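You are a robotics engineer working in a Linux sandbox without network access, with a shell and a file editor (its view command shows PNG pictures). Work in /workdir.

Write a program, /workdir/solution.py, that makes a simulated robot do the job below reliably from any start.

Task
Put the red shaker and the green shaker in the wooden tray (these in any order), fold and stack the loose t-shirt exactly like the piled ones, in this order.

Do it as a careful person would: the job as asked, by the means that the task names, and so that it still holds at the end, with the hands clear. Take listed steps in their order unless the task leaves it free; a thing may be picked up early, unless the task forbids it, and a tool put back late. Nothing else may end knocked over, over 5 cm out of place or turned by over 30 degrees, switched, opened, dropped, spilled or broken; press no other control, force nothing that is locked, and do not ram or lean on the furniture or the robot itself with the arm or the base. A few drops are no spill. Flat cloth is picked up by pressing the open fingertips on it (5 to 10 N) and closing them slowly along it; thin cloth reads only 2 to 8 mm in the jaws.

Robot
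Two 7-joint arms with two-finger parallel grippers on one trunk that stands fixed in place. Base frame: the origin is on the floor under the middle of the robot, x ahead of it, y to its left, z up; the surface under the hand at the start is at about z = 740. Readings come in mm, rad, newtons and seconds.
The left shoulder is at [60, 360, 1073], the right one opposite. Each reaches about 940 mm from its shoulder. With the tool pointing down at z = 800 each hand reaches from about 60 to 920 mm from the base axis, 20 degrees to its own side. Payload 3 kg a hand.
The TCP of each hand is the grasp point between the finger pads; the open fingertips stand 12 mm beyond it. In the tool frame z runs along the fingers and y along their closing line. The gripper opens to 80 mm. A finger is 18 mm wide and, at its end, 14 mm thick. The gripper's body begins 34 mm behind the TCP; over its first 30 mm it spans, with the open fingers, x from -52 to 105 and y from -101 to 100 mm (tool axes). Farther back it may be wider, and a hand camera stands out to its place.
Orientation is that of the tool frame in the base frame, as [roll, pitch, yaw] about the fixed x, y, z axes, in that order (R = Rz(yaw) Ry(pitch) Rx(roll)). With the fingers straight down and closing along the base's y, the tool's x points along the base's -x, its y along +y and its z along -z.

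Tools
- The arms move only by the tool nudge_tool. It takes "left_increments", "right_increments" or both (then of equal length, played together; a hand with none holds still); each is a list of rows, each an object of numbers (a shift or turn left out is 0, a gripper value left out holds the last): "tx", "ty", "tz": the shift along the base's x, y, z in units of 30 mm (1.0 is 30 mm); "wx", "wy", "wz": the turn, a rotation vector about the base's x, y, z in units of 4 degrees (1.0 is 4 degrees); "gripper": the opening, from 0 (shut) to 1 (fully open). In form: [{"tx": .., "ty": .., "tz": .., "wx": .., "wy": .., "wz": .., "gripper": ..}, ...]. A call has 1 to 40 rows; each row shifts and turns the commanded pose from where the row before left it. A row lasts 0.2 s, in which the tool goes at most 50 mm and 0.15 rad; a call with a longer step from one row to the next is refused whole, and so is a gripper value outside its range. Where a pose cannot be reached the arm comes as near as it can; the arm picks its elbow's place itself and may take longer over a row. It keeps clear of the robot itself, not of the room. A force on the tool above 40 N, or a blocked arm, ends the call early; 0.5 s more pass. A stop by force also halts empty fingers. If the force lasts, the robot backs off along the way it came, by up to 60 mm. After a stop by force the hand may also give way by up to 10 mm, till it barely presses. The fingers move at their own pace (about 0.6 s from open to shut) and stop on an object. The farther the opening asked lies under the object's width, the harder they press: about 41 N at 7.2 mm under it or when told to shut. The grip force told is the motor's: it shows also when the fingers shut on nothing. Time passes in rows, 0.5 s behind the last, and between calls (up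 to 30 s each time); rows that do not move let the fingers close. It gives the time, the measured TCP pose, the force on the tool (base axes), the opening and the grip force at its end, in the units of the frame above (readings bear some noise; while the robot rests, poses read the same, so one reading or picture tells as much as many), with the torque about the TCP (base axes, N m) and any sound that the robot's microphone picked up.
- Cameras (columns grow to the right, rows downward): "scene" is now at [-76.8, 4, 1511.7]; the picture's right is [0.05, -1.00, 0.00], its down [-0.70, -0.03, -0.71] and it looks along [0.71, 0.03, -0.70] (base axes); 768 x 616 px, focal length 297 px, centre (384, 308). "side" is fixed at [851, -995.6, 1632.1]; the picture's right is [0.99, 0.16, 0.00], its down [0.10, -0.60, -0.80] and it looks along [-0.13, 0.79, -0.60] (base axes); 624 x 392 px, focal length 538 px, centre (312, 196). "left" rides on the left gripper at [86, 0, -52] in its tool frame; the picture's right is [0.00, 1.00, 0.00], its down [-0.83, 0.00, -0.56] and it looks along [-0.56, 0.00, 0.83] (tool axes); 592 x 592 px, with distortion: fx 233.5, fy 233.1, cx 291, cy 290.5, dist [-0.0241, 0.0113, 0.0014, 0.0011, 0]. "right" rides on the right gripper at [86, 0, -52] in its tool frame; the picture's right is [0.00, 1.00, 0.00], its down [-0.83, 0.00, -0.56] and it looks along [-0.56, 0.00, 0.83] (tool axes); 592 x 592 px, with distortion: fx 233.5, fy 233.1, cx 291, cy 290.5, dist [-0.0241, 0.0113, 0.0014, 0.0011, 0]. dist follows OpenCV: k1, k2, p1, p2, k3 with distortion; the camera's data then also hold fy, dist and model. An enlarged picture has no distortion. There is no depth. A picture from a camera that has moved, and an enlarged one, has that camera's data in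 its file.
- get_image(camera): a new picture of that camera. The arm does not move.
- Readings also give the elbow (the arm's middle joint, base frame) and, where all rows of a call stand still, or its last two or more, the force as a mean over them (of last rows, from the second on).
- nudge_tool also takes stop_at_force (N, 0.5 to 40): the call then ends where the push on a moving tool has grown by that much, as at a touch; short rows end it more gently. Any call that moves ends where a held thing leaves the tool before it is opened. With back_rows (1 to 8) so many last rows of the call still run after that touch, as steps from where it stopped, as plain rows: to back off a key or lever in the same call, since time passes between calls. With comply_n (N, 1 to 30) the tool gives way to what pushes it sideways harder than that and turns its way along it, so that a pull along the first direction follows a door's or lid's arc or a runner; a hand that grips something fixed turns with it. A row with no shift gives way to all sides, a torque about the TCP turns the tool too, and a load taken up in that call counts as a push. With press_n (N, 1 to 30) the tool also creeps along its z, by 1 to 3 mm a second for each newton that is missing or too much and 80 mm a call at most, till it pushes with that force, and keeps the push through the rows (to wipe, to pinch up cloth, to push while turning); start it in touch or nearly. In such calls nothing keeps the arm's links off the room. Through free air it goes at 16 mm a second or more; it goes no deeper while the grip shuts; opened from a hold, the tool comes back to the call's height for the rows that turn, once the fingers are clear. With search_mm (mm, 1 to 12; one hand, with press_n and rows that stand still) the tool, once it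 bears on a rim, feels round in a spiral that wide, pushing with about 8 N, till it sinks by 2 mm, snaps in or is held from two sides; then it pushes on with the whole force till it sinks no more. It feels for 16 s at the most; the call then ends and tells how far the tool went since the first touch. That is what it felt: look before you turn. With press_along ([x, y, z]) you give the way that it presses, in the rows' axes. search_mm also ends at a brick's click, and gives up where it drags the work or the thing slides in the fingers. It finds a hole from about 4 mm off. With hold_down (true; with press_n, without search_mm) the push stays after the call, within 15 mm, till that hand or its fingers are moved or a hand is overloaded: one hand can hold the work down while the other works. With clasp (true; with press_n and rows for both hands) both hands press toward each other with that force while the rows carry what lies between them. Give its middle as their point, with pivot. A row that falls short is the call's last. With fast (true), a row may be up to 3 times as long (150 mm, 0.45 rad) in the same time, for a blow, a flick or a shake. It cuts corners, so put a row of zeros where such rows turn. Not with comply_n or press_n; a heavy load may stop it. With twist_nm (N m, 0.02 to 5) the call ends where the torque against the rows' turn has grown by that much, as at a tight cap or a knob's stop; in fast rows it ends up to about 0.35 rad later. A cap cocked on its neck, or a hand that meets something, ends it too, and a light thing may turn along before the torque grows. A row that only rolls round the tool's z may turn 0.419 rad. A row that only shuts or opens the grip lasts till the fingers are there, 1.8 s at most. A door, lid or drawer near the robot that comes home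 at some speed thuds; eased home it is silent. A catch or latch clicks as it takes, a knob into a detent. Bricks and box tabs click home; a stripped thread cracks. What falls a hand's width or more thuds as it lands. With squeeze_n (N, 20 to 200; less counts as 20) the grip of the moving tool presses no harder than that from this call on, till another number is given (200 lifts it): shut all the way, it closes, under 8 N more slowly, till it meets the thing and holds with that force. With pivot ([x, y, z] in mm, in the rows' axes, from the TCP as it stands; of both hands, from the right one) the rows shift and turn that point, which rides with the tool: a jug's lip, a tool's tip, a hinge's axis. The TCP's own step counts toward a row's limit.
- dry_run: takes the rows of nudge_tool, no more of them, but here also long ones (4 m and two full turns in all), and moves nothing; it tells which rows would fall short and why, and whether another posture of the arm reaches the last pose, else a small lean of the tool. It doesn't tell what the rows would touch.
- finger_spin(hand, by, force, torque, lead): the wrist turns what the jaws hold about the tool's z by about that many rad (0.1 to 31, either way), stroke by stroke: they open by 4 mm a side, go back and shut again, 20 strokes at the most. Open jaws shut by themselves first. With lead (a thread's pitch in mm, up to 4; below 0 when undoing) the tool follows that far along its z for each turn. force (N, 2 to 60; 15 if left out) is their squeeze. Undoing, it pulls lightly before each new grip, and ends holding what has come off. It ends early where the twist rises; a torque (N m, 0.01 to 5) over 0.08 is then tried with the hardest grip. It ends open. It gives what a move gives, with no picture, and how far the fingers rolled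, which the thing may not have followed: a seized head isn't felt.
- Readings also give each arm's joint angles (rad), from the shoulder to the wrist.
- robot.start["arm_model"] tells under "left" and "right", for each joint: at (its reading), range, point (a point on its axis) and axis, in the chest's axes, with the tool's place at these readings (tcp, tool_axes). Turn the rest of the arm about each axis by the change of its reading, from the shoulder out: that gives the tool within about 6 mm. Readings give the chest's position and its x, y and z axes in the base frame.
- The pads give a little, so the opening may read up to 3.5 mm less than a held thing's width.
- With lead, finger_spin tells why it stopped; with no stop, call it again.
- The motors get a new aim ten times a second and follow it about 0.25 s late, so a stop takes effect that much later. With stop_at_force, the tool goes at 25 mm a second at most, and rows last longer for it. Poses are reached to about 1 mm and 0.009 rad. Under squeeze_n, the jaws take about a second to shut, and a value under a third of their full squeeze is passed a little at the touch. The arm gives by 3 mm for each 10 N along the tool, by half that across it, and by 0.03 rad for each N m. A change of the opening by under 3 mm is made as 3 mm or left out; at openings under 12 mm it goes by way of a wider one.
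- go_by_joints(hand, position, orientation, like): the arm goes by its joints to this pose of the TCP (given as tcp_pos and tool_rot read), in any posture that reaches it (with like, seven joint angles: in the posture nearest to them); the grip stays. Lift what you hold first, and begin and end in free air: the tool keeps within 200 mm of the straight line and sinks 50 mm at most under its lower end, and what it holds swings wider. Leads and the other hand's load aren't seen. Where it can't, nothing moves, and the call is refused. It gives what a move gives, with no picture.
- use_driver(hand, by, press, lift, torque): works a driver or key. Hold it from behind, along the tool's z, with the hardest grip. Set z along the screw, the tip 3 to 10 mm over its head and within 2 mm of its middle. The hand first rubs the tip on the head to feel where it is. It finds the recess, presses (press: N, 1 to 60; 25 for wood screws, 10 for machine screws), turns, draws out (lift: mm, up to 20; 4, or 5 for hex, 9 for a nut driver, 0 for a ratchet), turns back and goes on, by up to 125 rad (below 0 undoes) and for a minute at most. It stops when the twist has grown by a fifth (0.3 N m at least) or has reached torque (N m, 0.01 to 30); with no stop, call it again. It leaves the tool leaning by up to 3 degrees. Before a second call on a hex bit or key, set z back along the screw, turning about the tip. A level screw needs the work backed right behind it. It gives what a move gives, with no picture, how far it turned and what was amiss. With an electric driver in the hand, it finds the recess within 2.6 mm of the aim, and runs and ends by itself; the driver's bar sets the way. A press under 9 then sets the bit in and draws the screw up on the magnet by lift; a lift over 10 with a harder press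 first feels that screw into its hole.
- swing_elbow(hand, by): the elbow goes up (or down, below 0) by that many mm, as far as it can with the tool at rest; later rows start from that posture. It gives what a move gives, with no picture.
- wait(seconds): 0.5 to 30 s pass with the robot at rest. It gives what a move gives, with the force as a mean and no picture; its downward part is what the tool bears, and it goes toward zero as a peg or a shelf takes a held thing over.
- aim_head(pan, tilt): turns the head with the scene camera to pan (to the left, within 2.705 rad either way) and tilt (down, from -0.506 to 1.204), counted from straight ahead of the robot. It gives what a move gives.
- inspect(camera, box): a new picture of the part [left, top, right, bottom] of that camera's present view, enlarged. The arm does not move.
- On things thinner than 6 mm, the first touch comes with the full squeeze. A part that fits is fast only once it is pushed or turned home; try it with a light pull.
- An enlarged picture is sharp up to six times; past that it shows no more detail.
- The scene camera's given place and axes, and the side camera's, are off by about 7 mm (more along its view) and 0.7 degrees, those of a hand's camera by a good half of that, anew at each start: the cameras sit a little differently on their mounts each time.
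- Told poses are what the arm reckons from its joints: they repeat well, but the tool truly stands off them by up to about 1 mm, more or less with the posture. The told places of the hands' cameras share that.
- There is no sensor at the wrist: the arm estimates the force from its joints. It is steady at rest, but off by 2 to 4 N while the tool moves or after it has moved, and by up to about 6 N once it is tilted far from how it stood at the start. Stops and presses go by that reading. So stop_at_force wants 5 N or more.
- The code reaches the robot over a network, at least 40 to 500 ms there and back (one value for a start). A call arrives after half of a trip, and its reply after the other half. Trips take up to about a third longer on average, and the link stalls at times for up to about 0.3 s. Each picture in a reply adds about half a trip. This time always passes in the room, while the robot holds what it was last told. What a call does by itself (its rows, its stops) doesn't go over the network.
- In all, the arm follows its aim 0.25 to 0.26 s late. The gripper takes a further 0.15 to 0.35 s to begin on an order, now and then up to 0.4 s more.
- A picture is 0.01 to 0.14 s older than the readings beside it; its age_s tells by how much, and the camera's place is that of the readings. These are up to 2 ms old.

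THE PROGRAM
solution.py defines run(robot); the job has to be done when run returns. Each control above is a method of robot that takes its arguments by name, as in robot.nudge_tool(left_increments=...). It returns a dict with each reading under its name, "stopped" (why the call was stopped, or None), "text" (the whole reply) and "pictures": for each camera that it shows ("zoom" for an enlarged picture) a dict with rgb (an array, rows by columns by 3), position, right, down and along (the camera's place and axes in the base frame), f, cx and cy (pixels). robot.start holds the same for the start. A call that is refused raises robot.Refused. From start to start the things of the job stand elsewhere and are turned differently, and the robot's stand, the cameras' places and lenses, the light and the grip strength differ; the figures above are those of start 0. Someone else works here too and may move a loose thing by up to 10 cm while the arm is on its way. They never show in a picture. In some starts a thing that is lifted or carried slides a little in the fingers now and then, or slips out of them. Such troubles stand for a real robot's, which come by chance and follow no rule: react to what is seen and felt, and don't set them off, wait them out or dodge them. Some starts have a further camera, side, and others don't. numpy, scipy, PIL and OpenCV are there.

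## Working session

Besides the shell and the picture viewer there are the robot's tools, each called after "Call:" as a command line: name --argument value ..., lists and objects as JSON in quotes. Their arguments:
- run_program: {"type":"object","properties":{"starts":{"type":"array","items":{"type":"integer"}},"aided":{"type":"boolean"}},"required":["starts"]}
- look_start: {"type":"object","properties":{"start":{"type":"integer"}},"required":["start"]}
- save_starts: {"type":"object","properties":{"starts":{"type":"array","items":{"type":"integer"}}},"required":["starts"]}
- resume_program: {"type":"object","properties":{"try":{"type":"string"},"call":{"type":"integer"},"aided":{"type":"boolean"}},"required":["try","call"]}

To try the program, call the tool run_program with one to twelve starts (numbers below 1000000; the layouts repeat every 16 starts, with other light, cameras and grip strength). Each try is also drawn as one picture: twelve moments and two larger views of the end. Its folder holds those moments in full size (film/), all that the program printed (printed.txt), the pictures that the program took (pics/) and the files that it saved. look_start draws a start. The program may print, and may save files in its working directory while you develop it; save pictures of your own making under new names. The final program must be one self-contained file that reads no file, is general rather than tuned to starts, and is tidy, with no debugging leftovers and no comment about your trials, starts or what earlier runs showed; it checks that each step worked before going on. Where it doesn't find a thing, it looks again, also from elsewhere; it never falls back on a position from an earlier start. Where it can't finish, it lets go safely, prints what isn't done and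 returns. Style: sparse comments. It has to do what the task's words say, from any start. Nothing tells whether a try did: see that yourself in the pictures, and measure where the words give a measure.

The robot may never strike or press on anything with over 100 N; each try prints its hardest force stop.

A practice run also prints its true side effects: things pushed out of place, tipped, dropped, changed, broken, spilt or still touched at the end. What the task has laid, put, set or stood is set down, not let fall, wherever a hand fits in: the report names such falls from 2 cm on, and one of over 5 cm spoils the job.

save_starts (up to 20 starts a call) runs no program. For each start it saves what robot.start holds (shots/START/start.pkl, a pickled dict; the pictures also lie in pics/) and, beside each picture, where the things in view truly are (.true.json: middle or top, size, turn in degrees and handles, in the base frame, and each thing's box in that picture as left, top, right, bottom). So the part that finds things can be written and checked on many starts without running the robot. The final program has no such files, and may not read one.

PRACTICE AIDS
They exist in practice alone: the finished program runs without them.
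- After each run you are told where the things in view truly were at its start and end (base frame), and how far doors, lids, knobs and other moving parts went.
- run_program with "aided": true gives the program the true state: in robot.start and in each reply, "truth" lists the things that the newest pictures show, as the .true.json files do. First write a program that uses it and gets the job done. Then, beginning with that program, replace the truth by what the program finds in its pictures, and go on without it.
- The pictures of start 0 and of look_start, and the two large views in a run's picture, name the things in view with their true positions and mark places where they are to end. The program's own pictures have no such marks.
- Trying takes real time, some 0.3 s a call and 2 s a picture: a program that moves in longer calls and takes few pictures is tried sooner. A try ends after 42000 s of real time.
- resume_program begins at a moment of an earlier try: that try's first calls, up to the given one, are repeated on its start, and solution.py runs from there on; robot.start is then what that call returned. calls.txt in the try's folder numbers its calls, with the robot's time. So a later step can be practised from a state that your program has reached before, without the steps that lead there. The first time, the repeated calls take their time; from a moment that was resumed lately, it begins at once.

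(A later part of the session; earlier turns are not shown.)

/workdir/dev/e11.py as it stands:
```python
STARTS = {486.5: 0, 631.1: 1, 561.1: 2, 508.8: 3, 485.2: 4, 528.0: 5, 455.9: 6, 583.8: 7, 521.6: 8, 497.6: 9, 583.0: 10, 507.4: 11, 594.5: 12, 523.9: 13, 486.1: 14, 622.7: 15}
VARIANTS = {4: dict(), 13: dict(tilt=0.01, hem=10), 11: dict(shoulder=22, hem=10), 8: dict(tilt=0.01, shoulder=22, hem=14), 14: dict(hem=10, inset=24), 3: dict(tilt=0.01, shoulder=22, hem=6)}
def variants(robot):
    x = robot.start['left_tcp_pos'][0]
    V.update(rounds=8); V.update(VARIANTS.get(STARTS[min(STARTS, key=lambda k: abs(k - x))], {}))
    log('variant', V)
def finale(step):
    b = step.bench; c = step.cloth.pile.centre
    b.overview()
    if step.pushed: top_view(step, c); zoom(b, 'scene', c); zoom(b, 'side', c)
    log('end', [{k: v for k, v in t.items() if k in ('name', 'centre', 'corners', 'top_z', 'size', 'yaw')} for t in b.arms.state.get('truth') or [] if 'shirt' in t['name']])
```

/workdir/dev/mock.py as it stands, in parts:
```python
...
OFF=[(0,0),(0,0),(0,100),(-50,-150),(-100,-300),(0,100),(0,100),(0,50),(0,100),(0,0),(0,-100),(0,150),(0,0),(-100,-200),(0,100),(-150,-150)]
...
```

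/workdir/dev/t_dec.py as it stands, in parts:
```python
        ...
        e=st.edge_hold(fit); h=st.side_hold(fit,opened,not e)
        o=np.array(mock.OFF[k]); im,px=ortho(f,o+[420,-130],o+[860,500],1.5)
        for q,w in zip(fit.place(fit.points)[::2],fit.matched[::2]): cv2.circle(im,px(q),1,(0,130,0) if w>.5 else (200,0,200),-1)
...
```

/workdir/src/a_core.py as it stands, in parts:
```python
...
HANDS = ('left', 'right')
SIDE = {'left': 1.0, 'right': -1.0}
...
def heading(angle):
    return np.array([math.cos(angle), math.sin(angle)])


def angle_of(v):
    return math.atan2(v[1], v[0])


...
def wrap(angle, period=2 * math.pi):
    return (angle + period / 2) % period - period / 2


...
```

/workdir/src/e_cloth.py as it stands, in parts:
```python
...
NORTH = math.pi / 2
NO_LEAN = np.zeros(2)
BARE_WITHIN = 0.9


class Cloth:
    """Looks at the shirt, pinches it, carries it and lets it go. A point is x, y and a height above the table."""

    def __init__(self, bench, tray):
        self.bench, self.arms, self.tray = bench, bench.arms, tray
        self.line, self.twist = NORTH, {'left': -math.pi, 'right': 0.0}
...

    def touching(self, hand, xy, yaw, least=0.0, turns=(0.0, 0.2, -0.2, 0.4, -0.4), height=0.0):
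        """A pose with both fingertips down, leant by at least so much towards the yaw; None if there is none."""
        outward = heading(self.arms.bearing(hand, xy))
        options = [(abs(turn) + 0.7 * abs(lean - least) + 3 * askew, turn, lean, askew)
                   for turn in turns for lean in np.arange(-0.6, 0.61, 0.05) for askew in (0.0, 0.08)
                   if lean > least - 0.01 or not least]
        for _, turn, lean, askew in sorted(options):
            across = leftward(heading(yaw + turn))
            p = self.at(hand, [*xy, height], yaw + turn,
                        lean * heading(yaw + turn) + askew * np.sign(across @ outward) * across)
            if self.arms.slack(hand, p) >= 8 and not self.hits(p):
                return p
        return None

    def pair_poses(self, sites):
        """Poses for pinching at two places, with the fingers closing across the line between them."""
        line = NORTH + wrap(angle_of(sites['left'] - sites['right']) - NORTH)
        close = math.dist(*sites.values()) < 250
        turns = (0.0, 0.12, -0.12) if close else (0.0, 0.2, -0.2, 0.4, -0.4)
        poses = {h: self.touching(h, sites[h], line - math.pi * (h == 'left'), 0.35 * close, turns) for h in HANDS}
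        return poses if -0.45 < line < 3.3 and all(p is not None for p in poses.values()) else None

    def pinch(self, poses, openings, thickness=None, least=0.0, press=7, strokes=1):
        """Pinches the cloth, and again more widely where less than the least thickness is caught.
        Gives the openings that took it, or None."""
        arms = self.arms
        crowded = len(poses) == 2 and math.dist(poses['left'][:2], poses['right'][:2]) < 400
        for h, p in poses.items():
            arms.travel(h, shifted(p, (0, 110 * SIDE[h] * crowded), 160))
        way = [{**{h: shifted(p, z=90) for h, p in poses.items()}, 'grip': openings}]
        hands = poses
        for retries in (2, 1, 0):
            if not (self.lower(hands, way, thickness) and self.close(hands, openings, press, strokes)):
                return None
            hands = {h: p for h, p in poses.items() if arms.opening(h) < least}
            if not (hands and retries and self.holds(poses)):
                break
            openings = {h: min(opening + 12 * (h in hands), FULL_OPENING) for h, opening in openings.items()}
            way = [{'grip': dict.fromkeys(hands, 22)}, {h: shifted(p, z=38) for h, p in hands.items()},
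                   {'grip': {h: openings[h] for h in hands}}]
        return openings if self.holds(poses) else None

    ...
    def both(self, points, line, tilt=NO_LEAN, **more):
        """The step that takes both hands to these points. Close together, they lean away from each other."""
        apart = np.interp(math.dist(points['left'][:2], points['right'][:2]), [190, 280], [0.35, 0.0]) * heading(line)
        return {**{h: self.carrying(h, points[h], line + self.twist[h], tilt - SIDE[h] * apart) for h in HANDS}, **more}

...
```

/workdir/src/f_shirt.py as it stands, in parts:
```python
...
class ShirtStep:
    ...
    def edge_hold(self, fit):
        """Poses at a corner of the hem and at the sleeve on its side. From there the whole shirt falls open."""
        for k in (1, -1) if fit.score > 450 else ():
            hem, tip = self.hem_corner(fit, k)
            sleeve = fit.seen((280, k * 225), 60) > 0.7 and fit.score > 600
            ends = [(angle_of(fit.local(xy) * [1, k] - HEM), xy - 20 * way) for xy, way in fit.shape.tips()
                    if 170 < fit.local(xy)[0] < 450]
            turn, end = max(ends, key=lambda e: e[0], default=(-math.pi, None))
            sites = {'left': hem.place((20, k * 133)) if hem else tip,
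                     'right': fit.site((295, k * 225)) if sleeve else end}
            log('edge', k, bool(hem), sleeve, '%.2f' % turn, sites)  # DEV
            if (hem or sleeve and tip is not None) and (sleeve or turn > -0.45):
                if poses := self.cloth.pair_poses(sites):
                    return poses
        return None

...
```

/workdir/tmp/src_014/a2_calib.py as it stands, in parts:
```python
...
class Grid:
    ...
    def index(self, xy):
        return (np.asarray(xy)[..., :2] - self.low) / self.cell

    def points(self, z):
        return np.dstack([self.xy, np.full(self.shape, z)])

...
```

View /workdir/tmp/m.png

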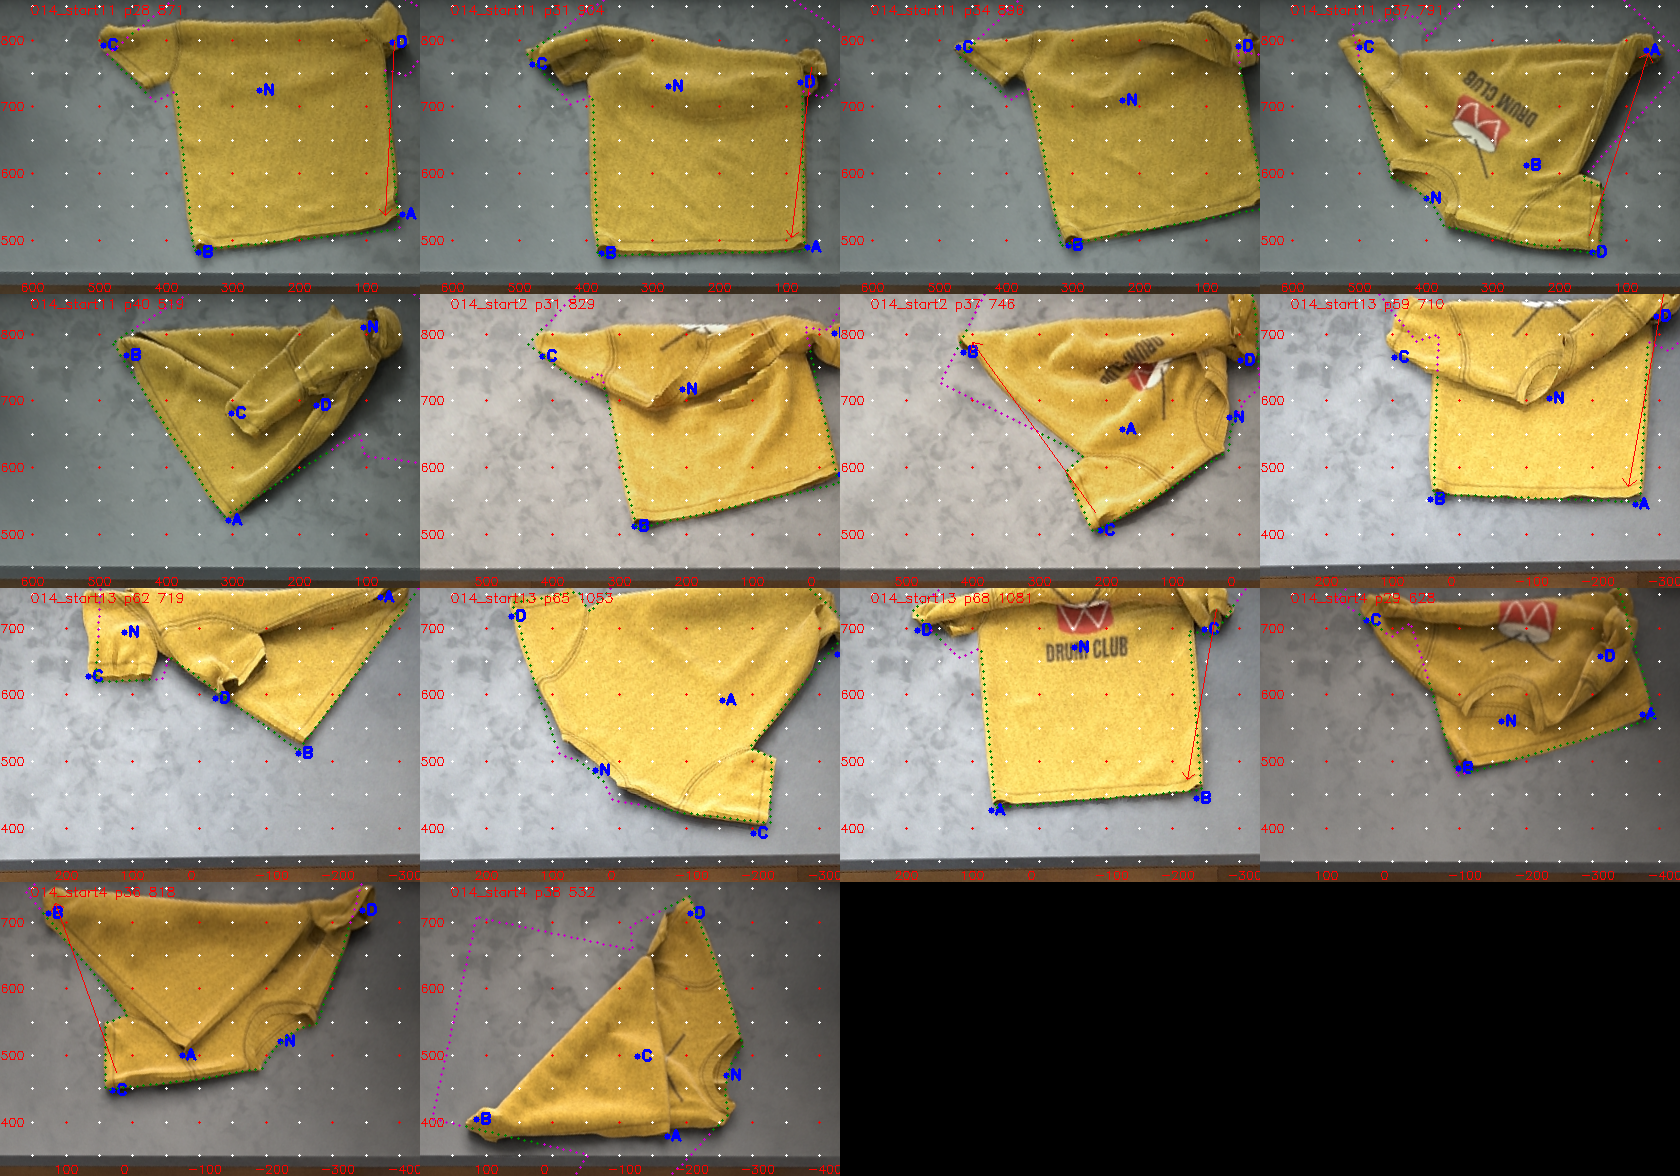

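```bash
cd /workdir; rm -f tmp/mock/log.txt; timeout 300 python3 dev/t_dec.py 4 014_start11:34 014_start2:31 014_start13:65,62 014_start4:29 2>&1 | tail -5; grep -E '\] (edge|side|pile)' tmp/mock/log.txt | cut -c1-200
```

```text
[24.1|0] pile [ 597.53 -105.37] 0.09053997894021756 [100.38  94.91] 34.0 room -2.9979218323063748 736.0 mark [-57.51   0.27]
[24.1|1] edge 1 True True 0.29 {'left': array([512.52, 297.81]), 'right': array([774.75, 437.  ])}
[24.1|1] edge -1 True False 0.16 {'left': array([568.88,  34.6 ]), 'right': array([788.4 ,  37.99])}
[24.1|1] side 1 shoulder 0.00 True True uncovered False False 0 {'right': array([893.1, 319.9]), 'left': array([515.16, 260.48])}
[24.1|1] side -1 shoulder 0.00 True True uncovered False False 0 {'right': array([923.69, 150.83]), 'left': array([555.21,  69.44])}
[24.1|2] pile [ 599.41 -149.08] -1.2167405053112889e-06 [100.53  94.44] 34.0 room -54.64150375961155 684.5 mark [-58.15  -0.4 ]
[24.1|2] edge 1 True True 0.26 {'left': array([534.09, 262.02]), 'right': array([779.67, 401.71])}
[24.1|2] edge -1 True False 0.24 {'left': array([598.75,  -5.98]), 'right': array([792.48, -23.7 ])}
[24.1|2] side 1 shoulder 0.00 True True uncovered False False 0 {'right': array([909.47, 291.63]), 'left': array([535.3 , 224.15])}
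[24.1|2] side -1 shoulder 0.00 True True uncovered False False 0 {'right': array([946.37, 124.78]), 'left': array([583.02,  28.5 ])}
[24.3|3] pile [ 498.07 -447.33] -0.06994480261408896 [99.86 94.55] 34.0 room -346.996675481426 385.0 mark [-58.09  -0.1 ]
[24.3|4] edge 1 False True 0.29 {'left': array([ 699.83, -316.27]), 'right': array([ 430.4 , -209.35])}
[24.3|4] edge -1 False True 0.32 {'left': None, 'right': array([727.38, 136.7 ])}
[24.3|4] side 1 shoulder 0.64 False False uncovered False False 0 {'right': array([457.3 , -45.49]), 'left': array([ 699.83, -316.27])}
[24.3|4] side -1 shoulder 0.72 False False uncovered False False 0 {'right': array([565.48,  81.77]), 'left': None}
[24.3|4] edge 1 True True 0.29 {'left': array([ 549.33, -150.46]), 'right': array([637.59, 140.21])}
[24.3|4] edge -1 False False -0.64 {'left': array([ 775.52, -288.14]), 'right': array([744.62,  87.93])}
[24.3|4] side 1 shoulder 0.00 True True uncovered False False 0 {'right': array([807.74, 126.98]), 'left': array([ 577.31, -175.85])}
[24.3|4] side -1 shoulder 0.00 False False uncovered False False 0 {'right': array([945.1 ,  25.13]), 'left': array([ 775.52, -288.14])}
[24.5|5] pile [ 505.77 -555.51] 0.006939219363242046 [100.51  94.75] 33.0 room -460.1540014498687 284.5 mark [-58.9  -0.7]
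[24.5|6] edge 1 True False 0.22 {'left': array([ 505.73, -111.42]), 'right': array([726.53,  26.73])}
[24.5|6] edge -1 True False 0.05 {'left': array([ 581.7 , -363.08]), 'right': array([ 741.61, -338.68])}
[24.5|6] side 1 shoulder 0.00 True True uncovered False False 332 {'right': array([876.61, -52.34]), 'left': array([ 510.11, -148.74])}
[24.5|6] side -1 shoulder 0.00 True True uncovered False False 332 {'right': array([ 924.54, -217.01]), 'left': array([ 564.24, -329.8 ])}
```

```bash
cd /workdir; python3 - <<'E'
s=open('src/e_cloth.py').read()
s=s.replace("def touching(self, hand, xy, yaw, least=0.0, turns","def touching(self, hand, xy, yaw, least=None, turns")
s=s.replace("0.7 * abs(lean - least) + 3","0.7 * abs(lean - (least or 0.0)) + 3")
s=s.replace("if lean > least - 0.01 or not least]","if least is None or lean > least - 0.03]")
old=s[s.index("        close = math.dist(*sites.values()) < 250"):s.index("    def pinch(self")]
new="""        apart = lean_apart(*sites.values())
        turns = (0.0, 0.12, -0.12) if apart > 0.25 else (0.0, 0.2, -0.2, 0.4, -0.4)
        for tilt in (0.0, 0.2, 0.35, 0.5) if -0.45 < line < 3.3 else ():
            least = {h: min(apart - SIDE[h] * tilt * math.cos(line), 0.6) if apart else None for h in HANDS}
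            poses = {h: self.touching(h, sites[h], line - math.pi * (h == 'left'), least[h], turns) for h in HANDS}
            if all(p is not None for p in poses.values()):
                return poses
        return None

"""
s=s.replace(old,new)
s=s.replace("""        \"\"\"The step that takes both hands to these points. Close together, they lean away from each other.\"\"\"
        apart = np.interp(math.dist(points['left'][:2], points['right'][:2]), [190, 280], [0.35, 0.0]) * heading(line)
""","""        \"\"\"The step that takes both hands to these points.\"\"\"
        apart = lean_apart(*points.values()) * heading(line)
""")
s=s.replace("""BARE_WITHIN = 0.9

""","""BARE_WITHIN = 0.9


def lean_apart(a, b):
    \"\"\"How far hands at two places have to lean away from each other.\"\"\"
    return np.interp(math.dist(a[:2], b[:2]), [190, 280], [0.35, 0.0])

""")
open('src/e_cloth.py','w').write(s)
E
dev/build.sh dev/e11.py; timeout 300 python3 dev/t_dec.py 4 014_start11:28,31,34,37 014_start2:31,37 014_start13:59,68 014_start4:29,36 2>&1 | tail -5; timeout 200 python3 dev/mock.py 11 13 2>&1 | cut -c1-320
```

```text
11 ok t 214 spread spread m_edge _sides stack pushed 0 ['stacking drag 50 span 130.04963588551027', 'pushed back 0.0'] [{'right': (-4, array([787.94,  60.8 , 773.15,   1.97,   0.17,   0.1 ]))}]
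13 ok t 245 spread spread m_edge _sides stack pushed 5 ['pushed 40 None [0. 0. 0. 0. 0. 0.] r[ 49', 'stacking drag 40 span 130.20650699752798', 'pushed -35.629765945349845 None [0. 0. 0', 'pushed back 4.879338890435903'] [{'left near': (0, array([ 341.,  413., 1078.,   -0.,    0.,   -0.]))}]
```

View /workdir/tmp/m.png

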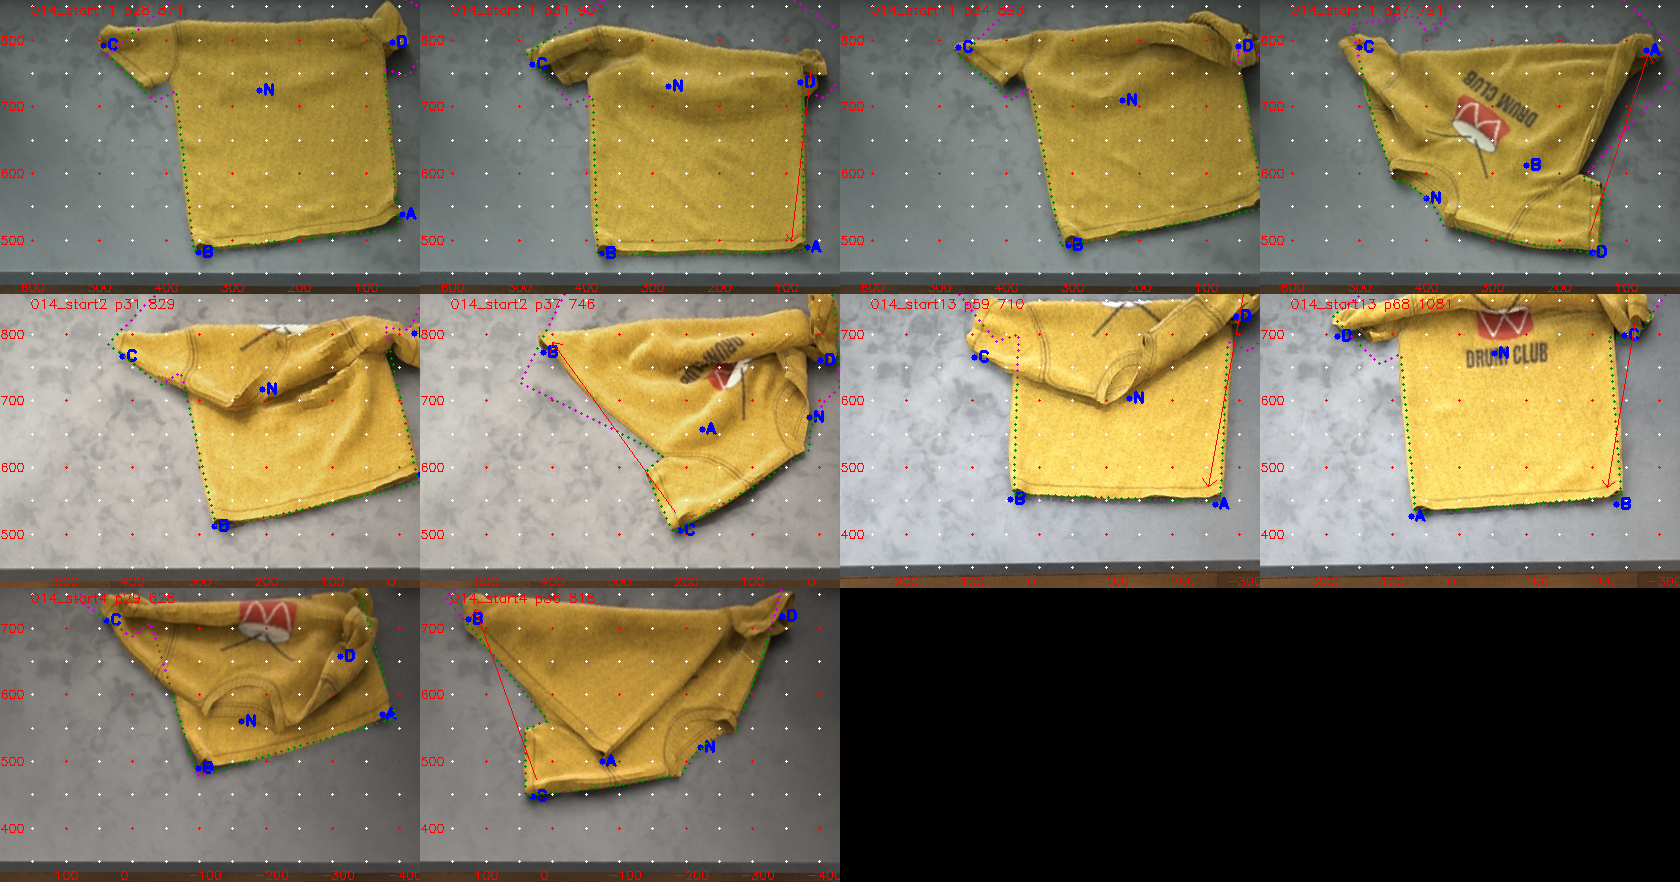

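```bash
cd /workdir; python3 - <<'E'
s=open('src/e_cloth.py').read()
old=s[s.index("    def pair_poses(self"):s.index("    def pinch(self")]
new='''    def pair_poses(self, sites, left_turns=()):
        """Poses for pinching at two places, with the fingers closing across the line between them."""
        line = NORTH + wrap(angle_of(sites['left'] - sites['right']) - NORTH)
        apart = lean_apart(*sites.values())
        turns = dict.fromkeys(HANDS, (0.0, 0.12, -0.12) if apart > 0.33 else (0.0, 0.2, -0.2, 0.4, -0.4))
        turns['left'] += left_turns
        for tilt in (0.0, 0.2, 0.4, 0.6, 0.8) if -0.45 < line < 3.3 else ():
            least = {h: min(apart - SIDE[h] * tilt * math.cos(line), 0.4) if apart else None for h in HANDS}
            poses = {h: self.touching(h, sites[h], line - math.pi * (h == 'left'), least[h], turns[h]) for h in HANDS}
            if all(p is not None for p in poses.values()):
                return poses
        return None

'''
s=s.replace(old,new)
open('src/e_cloth.py','w').write(s)
s=open('src/f_shirt.py').read()
s=s.replace("""                if poses := self.cloth.pair_poses(sites):
""","""                beside_pile = (-0.8, -1.2, -1.5) if sites['left'][0] < sites['right'][0] else ()
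                if poses := self.cloth.pair_poses(sites, beside_pile):
""")
open('src/f_shirt.py','w').write(s)
s=open('dev/t_dec.py').read()
s=s.replace("        o=np.array(mock.OFF[k])","        print(run,p,e and {k:v.round(2).tolist() for k,v in e.items()})\n        o=np.array(mock.OFF[k])")
open('dev/t_dec.py','w').write(s)
E
dev/build.sh dev/e11.py; timeout 300 python3 dev/t_dec.py 4 014_start11:28,31,34,37 014_start2:31,37 014_start13:59,68 014_start4:29,36 2>&1 | tail -15; timeout 200 python3 dev/mock.py 11 13 2>&1 | cut -c1-320
```

```text
014_start11 28 {'left': [532.86, 71.09, 753.59, -0.05, 0.4, -0.02], 'right': [797.6, 57.82, 753.57, 3.09, 0.55, -0.03]}
014_start11 31 {'left': [499.0, 92.05, 753.59, -0.11, 0.4, -0.04], 'right': [757.86, 62.61, 753.44, 3.23, 0.3, 0.03]}
014_start11 34 {'left': [564.55, 36.35, 753.59, -0.38, 0.37, -0.15], 'right': [784.29, 37.93, 753.53, 3.16, 0.35, 0.01]}
014_start11 37 {'left': [780.27, 66.04, 752.2, -3.46, -0.0, 0.0], 'right': [507.14, 155.25, 752.2, -0.32, 0.0, -0.0]}
014_start2 31 {'left': [595.81, -2.34, 753.59, -0.89, 0.25, -0.31], 'right': [789.53, -23.42, 753.31, 3.05, 0.25, -0.02]}
014_start2 37 {'left': [786.95, 400.65, 752.2, -2.51, -0.0, -0.0], 'right': [532.22, 216.06, 752.2, 0.63, 0.0, 0.0]}
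014_start13 59 {'left': [472.16, -253.41, 752.2, -0.18, 0.0, -0.0], 'right': [768.49, -308.06, 753.15, 2.96, 0.2, -0.04]}
014_start13 68 {'left': [469.58, -222.2, 753.31, -0.17, 0.25, -0.04], 'right': [728.38, -265.99, 753.04, 3.37, 0.16, -0.04]}
014_start4 29 None
014_start4 36 {'left': [728.13, 116.47, 752.48, -2.79, -0.05, -0.02], 'right': [473.74, 24.07, 752.48, 0.35, 0.05, 0.02]}
11 ok t 214 spread spread m_edge _sides stack pushed 0 ['stacking drag 50 span 130.04963588551027', 'pushed back 0.0'] [{'right': (-4, array([787.94,  60.8 , 773.15,   1.97,   0.17,   0.1 ]))}]
13 ok t 245 spread spread m_edge _sides stack pushed 5 ['pushed 40 None [0. 0. 0. 0. 0. 0.] r[ 49', 'stacking drag 40 span 130.20650699752798', 'pushed -35.629765945349845 None [0. 0. 0', 'pushed back 4.879338890435903'] [{'left near': (0, array([ 341.,  413., 1078.,   -0.,    0.,   -0.]))}]
```

Call:
run_program --starts '[4,13,11,8,14,3]' --aided true

```text
start 4: the program ran to its end; ended at 633 s after 227 calls; force stops 0; side effects: none; picture: runs/016_start4/film.png
truly, at the start (base frame, mm): red shaker middle [440.0, -247.0, 760.0], turned 49.0 degrees; shaker tray top [828.0, -458.0, 745.0], turned -97.0 degrees; green shaker middle [636.0, -346.0, 760.0], turned 76.0 degrees; yellow t-shirt middle [580.0, -176.0, 766.0], its own corners (two of the hem, then the upper outer ends) [[599.0, -180.0, 741.0], [555.0, -129.0, 741.0], [527.0, -98.0, 745.0], [659.0, -236.0, 741.0]], the middle of its top edge [558.0, -63.0, 741.0], 24% lying open; folded yellow t-shirt middle [506.0, -555.0, 771.0], turned -89.0 degrees; folded yellow t-shirt middle [516.0, -551.0, 750.0], turned -92.0 degrees; pickup ring middle [525.0, -735.0, 744.0], turned -90.0 degrees; tension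 nut middle [499.0, 299.0, 818.0], turned -90.0 degrees; gold pickup middle [660.0, -735.0, 752.0], turned -90.0 degrees; pickup ring middle [525.0, -820.0, 744.0], turned -90.0 degrees
truly, at the end (base frame, mm): red shaker middle [811.0, -433.0, 765.0], turned -40.0 degrees; shaker tray top [828.0, -458.0, 745.0], turned -97.0 degrees; green shaker middle [838.0, -471.0, 764.0], turned 71.0 degrees; yellow t-shirt middle [575.0, -123.0, 748.0], its own corners (two of the hem, then the upper outer ends) [[514.0, 95.0, 742.0], [754.0, 40.0, 759.0], [732.0, -302.0, 748.0], [393.0, -151.0, 741.0]], the middle of its top edge [528.0, -259.0, 742.0], 75% lying open; folded yellow t-shirt middle [506.0, -555.0, 771.0], turned -89.0 degrees; scrap tray middle [474.0, 585.0, 755.0], turned -90.0 degrees; folded yellow t-shirt middle [516.0, -551.0, 750.0], turned -92.0 degrees; drum hoop middle [560.0, 385.0, 806.0], turned -90.0 degrees; pickup ring middle [525.0, -735.0, 744.0], turned -90.0 degrees; mesh head middle [549.0, 385.0, 800.0], turned -90.0 degrees
truly, parts that move: second window handle turns from 0 (shut) to 90 (open) degrees: 0 at the start, 0 to 0 on the way, 0 at the end
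Stopped: the t-shirt could not be folded neatly
Not done: the t-shirt is not folded and stacked.

start 13: the program ran to its end; ended at 505 s after 214 calls; force stops 0; side effects: none; picture: runs/016_start13/film.png
truly, at the start (base frame, mm): red shaker middle [475.0, -177.0, 760.0], turned 157.0 degrees; shaker tray top [761.0, -417.0, 745.0], turned -113.0 degrees; green shaker middle [648.0, -272.0, 760.0], turned -179.0 degrees; yellow t-shirt middle [596.0, -41.0, 766.0], its own corners (two of the hem, then the upper outer ends) [[612.0, -49.0, 741.0], [585.0, 12.0, 741.0], [567.0, 50.0, 745.0], [654.0, -120.0, 741.0]], the middle of its top edge [607.0, 74.0, 741.0], 24% lying open; folded yellow t-shirt middle [499.0, -447.0, 771.0], turned -94.0 degrees; folded yellow t-shirt middle [509.0, -448.0, 750.0], turned -97.0 degrees; pickup ring middle [525.0, -635.0, 744.0], turned -90.0 degrees; tension nut middle [499.0, 399.0, 818.0], turned -90.0 degrees; wooden tray middle [761.0, -417.0, 757.0], turned -113.0 degrees; gold pickup middle [660.0, -635.0, 752.0], turned -90.0 degrees; pickup ring middle [525.0, -720.0, 744.0], turned -90.0 degrees
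truly, at the end (base frame, mm): red shaker middle [739.0, -439.0, 764.0], turned 144.0 degrees; shaker tray top [761.0, -417.0, 745.0], turned -113.0 degrees; green shaker middle [762.0, -386.0, 764.0], turned 156.0 degrees; yellow t-shirt middle [692.0, -28.0, 751.0], its own corners (two of the hem, then the upper outer ends) [[707.0, 232.0, 759.0], [551.0, -2.0, 742.0], [741.0, -250.0, 747.0], [671.0, 140.0, 759.0]], the middle of its top edge [754.0, -98.0, 742.0], 40% lying open; tension nut middle [499.0, 399.0, 818.0], turned -90.0 degrees; drum hoop middle [560.0, 485.0, 806.0], turned -90.0 degrees; mesh head middle [549.0, 485.0, 800.0], turned -90.0 degrees; scrap tray middle [474.0, 685.0, 755.0], turned -90.0 degrees; folded yellow t-shirt middle [499.0, -447.0, 771.0], turned -94.0 degrees; pickup ring middle [525.0, -635.0, 744.0], turned -90.0 degrees; folded yellow t-shirt middle [509.0, -448.0, 750.0], turned -97.0 degrees; pickup ring middle [525.0, -720.0, 744.0], turned -90.0 degrees
truly, parts that move: second window handle turns from 0 (shut) to 90 (open) degrees: 0 at the start, 0 to 0 on the way, 0 at the end
Stopped: the t-shirt could not be folded neatly
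Not done: the t-shirt is not folded and stacked.

start 11: the program ran to its end; ended at 641 s after 221 calls; force stops 0; side effects: none; picture: runs/016_start11/film.png
truly, at the start (base frame, mm): red shaker middle [626.0, 65.0, 760.0], turned 14.0 degrees; shaker tray top [872.0, -105.0, 745.0], turned -80.0 degrees; green shaker middle [570.0, 212.0, 760.0], turned 118.0 degrees; yellow t-shirt middle [762.0, 241.0, 766.0], its own corners (two of the hem, then the upper outer ends) [[778.0, 232.0, 741.0], [754.0, 294.0, 741.0], [737.0, 333.0, 745.0], [815.0, 158.0, 741.0]], the middle of its top edge [779.0, 355.0, 741.0], 24% lying open; folded yellow t-shirt middle [599.0, -105.0, 771.0], turned -85.0 degrees; folded yellow t-shirt middle [611.0, -97.0, 750.0], turned -87.0 degrees; tension nut middle [599.0, 749.0, 818.0], turned -90.0 degrees
truly, at the end (base frame, mm): red shaker middle [888.0, -86.0, 764.0], turned -55.0 degrees; shaker tray top [872.0, -105.0, 745.0], turned -80.0 degrees; green shaker middle [869.0, -132.0, 764.0], turned -58.0 degrees; yellow t-shirt middle [698.0, 267.0, 746.0], its own corners (two of the hem, then the upper outer ends) [[787.0, 5.0, 754.0], [633.0, 225.0, 744.0], [805.0, 503.0, 748.0], [503.0, 155.0, 747.0]], the middle of its top edge [581.0, 398.0, 742.0], 68% lying open; tension nut middle [599.0, 749.0, 818.0], turned -90.0 degrees
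truly, parts that move: second window handle turns from 0 (shut) to 90 (open) degrees: 0 at the start, 0 to 0 on the way, 0 at the end
Stopped: the t-shirt could not be folded neatly
Not done: the t-shirt is not folded and stacked.

start 8: the program ran to its end; ended at 624 s after 214 calls; force stops 0; side effects: none; picture: runs/016_start8/film.png
truly, at the start (base frame, mm): red shaker middle [591.0, 67.0, 760.0], turned 32.0 degrees; shaker tray top [904.0, -156.0, 745.0], turned -82.0 degrees; green shaker middle [727.0, 45.0, 760.0], turned 9.0 degrees; yellow t-shirt middle [709.0, 271.0, 766.0], its own corners (two of the hem, then the upper outer ends) [[726.0, 265.0, 741.0], [691.0, 322.0, 741.0], [668.0, 357.0, 745.0], [776.0, 199.0, 741.0]], the middle of its top edge [705.0, 386.0, 741.0], 24% lying open; folded yellow t-shirt middle [593.0, -138.0, 771.0], turned -87.0 degrees; folded yellow t-shirt middle [604.0, -132.0, 750.0], turned -90.0 degrees; pickup ring middle [625.0, -335.0, 744.0], turned -90.0 degrees; gold pickup middle [760.0, -335.0, 752.0], turned -90.0 degrees; pickup ring middle [625.0, -420.0, 744.0], turned -90.0 degrees; wooden tray middle [904.0, -156.0, 757.0], turned -82.0 degrees; black pickup middle [760.0, -420.0, 752.0], turned -90.0 degrees
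truly, at the end (base frame, mm): red shaker middle [893.0, -172.0, 764.0], turned 98.0 degrees; shaker tray top [904.0, -156.0, 745.0], turned -82.0 degrees; green shaker middle [923.0, -132.0, 764.0], turned -76.0 degrees; yellow t-shirt middle [719.0, 219.0, 749.0], its own corners (two of the hem, then the upper outer ends) [[801.0, 493.0, 749.0], [546.0, 323.0, 745.0], [626.0, 83.0, 741.0], [675.0, 252.0, 741.0]], the middle of its top edge [777.0, 83.0, 742.0], 52% lying open; tension nut middle [599.0, 698.0, 818.0], turned -90.0 degrees
Stopped: the t-shirt could not be folded neatly
Not done: the t-shirt is not folded and stacked.

start 14: the program ran to its end; ended at 535 s after 225 calls; force stops 1, the hardest at 40 N; side effects: none; picture: runs/016_start14/film.png
truly, at the start (base frame, mm): red shaker middle [702.0, 29.0, 760.0], turned -20.0 degrees; shaker tray top [846.0, -101.0, 745.0], turned -73.0 degrees; green shaker middle [514.0, 107.0, 760.0], turned -120.0 degrees; yellow t-shirt middle [656.0, 220.0, 766.0], its own corners (two of the hem, then the upper outer ends) [[674.0, 213.0, 741.0], [640.0, 271.0, 741.0], [618.0, 307.0, 745.0], [722.0, 147.0, 741.0]], the middle of its top edge [656.0, 335.0, 741.0], 24% lying open; folded yellow t-shirt middle [606.0, -137.0, 771.0], turned -95.0 degrees; folded yellow t-shirt middle [616.0, -139.0, 750.0], turned -97.0 degrees; pickup ring middle [625.0, -335.0, 744.0], turned -90.0 degrees; gold pickup middle [760.0, -335.0, 752.0], turned -90.0 degrees; pickup ring middle [625.0, -420.0, 744.0], turned -90.0 degrees; black pickup middle [760.0, -420.0, 752.0], turned -90.0 degrees; wooden tray middle [846.0, -101.0, 757.0], turned -73.0 degrees
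truly, at the end (base frame, mm): red shaker middle [858.0, -71.0, 764.0], turned 90.0 degrees; shaker tray top [846.0, -101.0, 745.0], turned -73.0 degrees; green shaker middle [831.0, -119.0, 764.0], turned 138.0 degrees; yellow t-shirt middle [719.0, 218.0, 748.0], its own corners (two of the hem, then the upper outer ends) [[754.0, -21.0, 745.0], [589.0, 207.0, 763.0], [793.0, 480.0, 760.0], [589.0, 73.0, 742.0]], the middle of its top edge [639.0, 321.0, 742.0], 54% lying open; tension nut middle [599.0, 699.0, 818.0], turned -90.0 degrees
Stopped: the t-shirt could not be folded neatly
Not done: the t-shirt is not folded and stacked.

start 3: the program ran to its end; ended at 484 s after 205 calls; force stops 0; side effects: none; picture: runs/016_start3/film.png
truly, at the start (base frame, mm): red shaker middle [497.0, -142.0, 760.0], turned 154.0 degrees; shaker tray top [827.0, -291.0, 745.0], turned -76.0 degrees; green shaker middle [594.0, -185.0, 760.0], turned 96.0 degrees; yellow t-shirt middle [594.0, -24.0, 766.0], its own corners (two of the hem, then the upper outer ends) [[611.0, -33.0, 741.0], [582.0, 28.0, 741.0], [563.0, 65.0, 745.0], [653.0, -103.0, 741.0]], the middle of its top edge [603.0, 90.0, 741.0], 24% lying open; folded yellow t-shirt middle [546.0, -404.0, 771.0], turned -89.0 degrees; tension nut middle [549.0, 449.0, 818.0], turned -90.0 degrees; folded yellow t-shirt middle [556.0, -400.0, 750.0], turned -91.0 degrees; drum hoop middle [610.0, 535.0, 806.0], turned -90.0 degrees; pickup ring middle [575.0, -585.0, 744.0], turned -90.0 degrees; mesh head middle [599.0, 535.0, 800.0], turned -90.0 degrees
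truly, at the end (base frame, mm): red shaker middle [820.0, -254.0, 764.0], turned 52.0 degrees; shaker tray top [827.0, -291.0, 745.0], turned -76.0 degrees; green shaker middle [845.0, -314.0, 764.0], turned -67.0 degrees; yellow t-shirt middle [624.0, -4.0, 750.0], its own corners (two of the hem, then the upper outer ends) [[644.0, 244.0, 742.0], [471.0, 121.0, 742.0], [540.0, -174.0, 741.0], [556.0, 8.0, 742.0]], the middle of its top edge [730.0, -128.0, 743.0], 55% lying open; tension nut middle [549.0, 449.0, 818.0], turned -90.0 degrees; drum hoop middle [610.0, 535.0, 806.0], turned -90.0 degrees; mesh head middle [599.0, 535.0, 800.0], turned -90.0 degrees; scrap tray middle [524.0, 735.0, 755.0], turned -90.0 degrees
truly, parts that move: second window handle turns from 0 (shut) to 90 (open) degrees: 0 at the start, 0 to 0 on the way, 0 at the end
Stopped: the t-shirt could not be folded neatly
Not done: the t-shirt is not folded and stacked.
```

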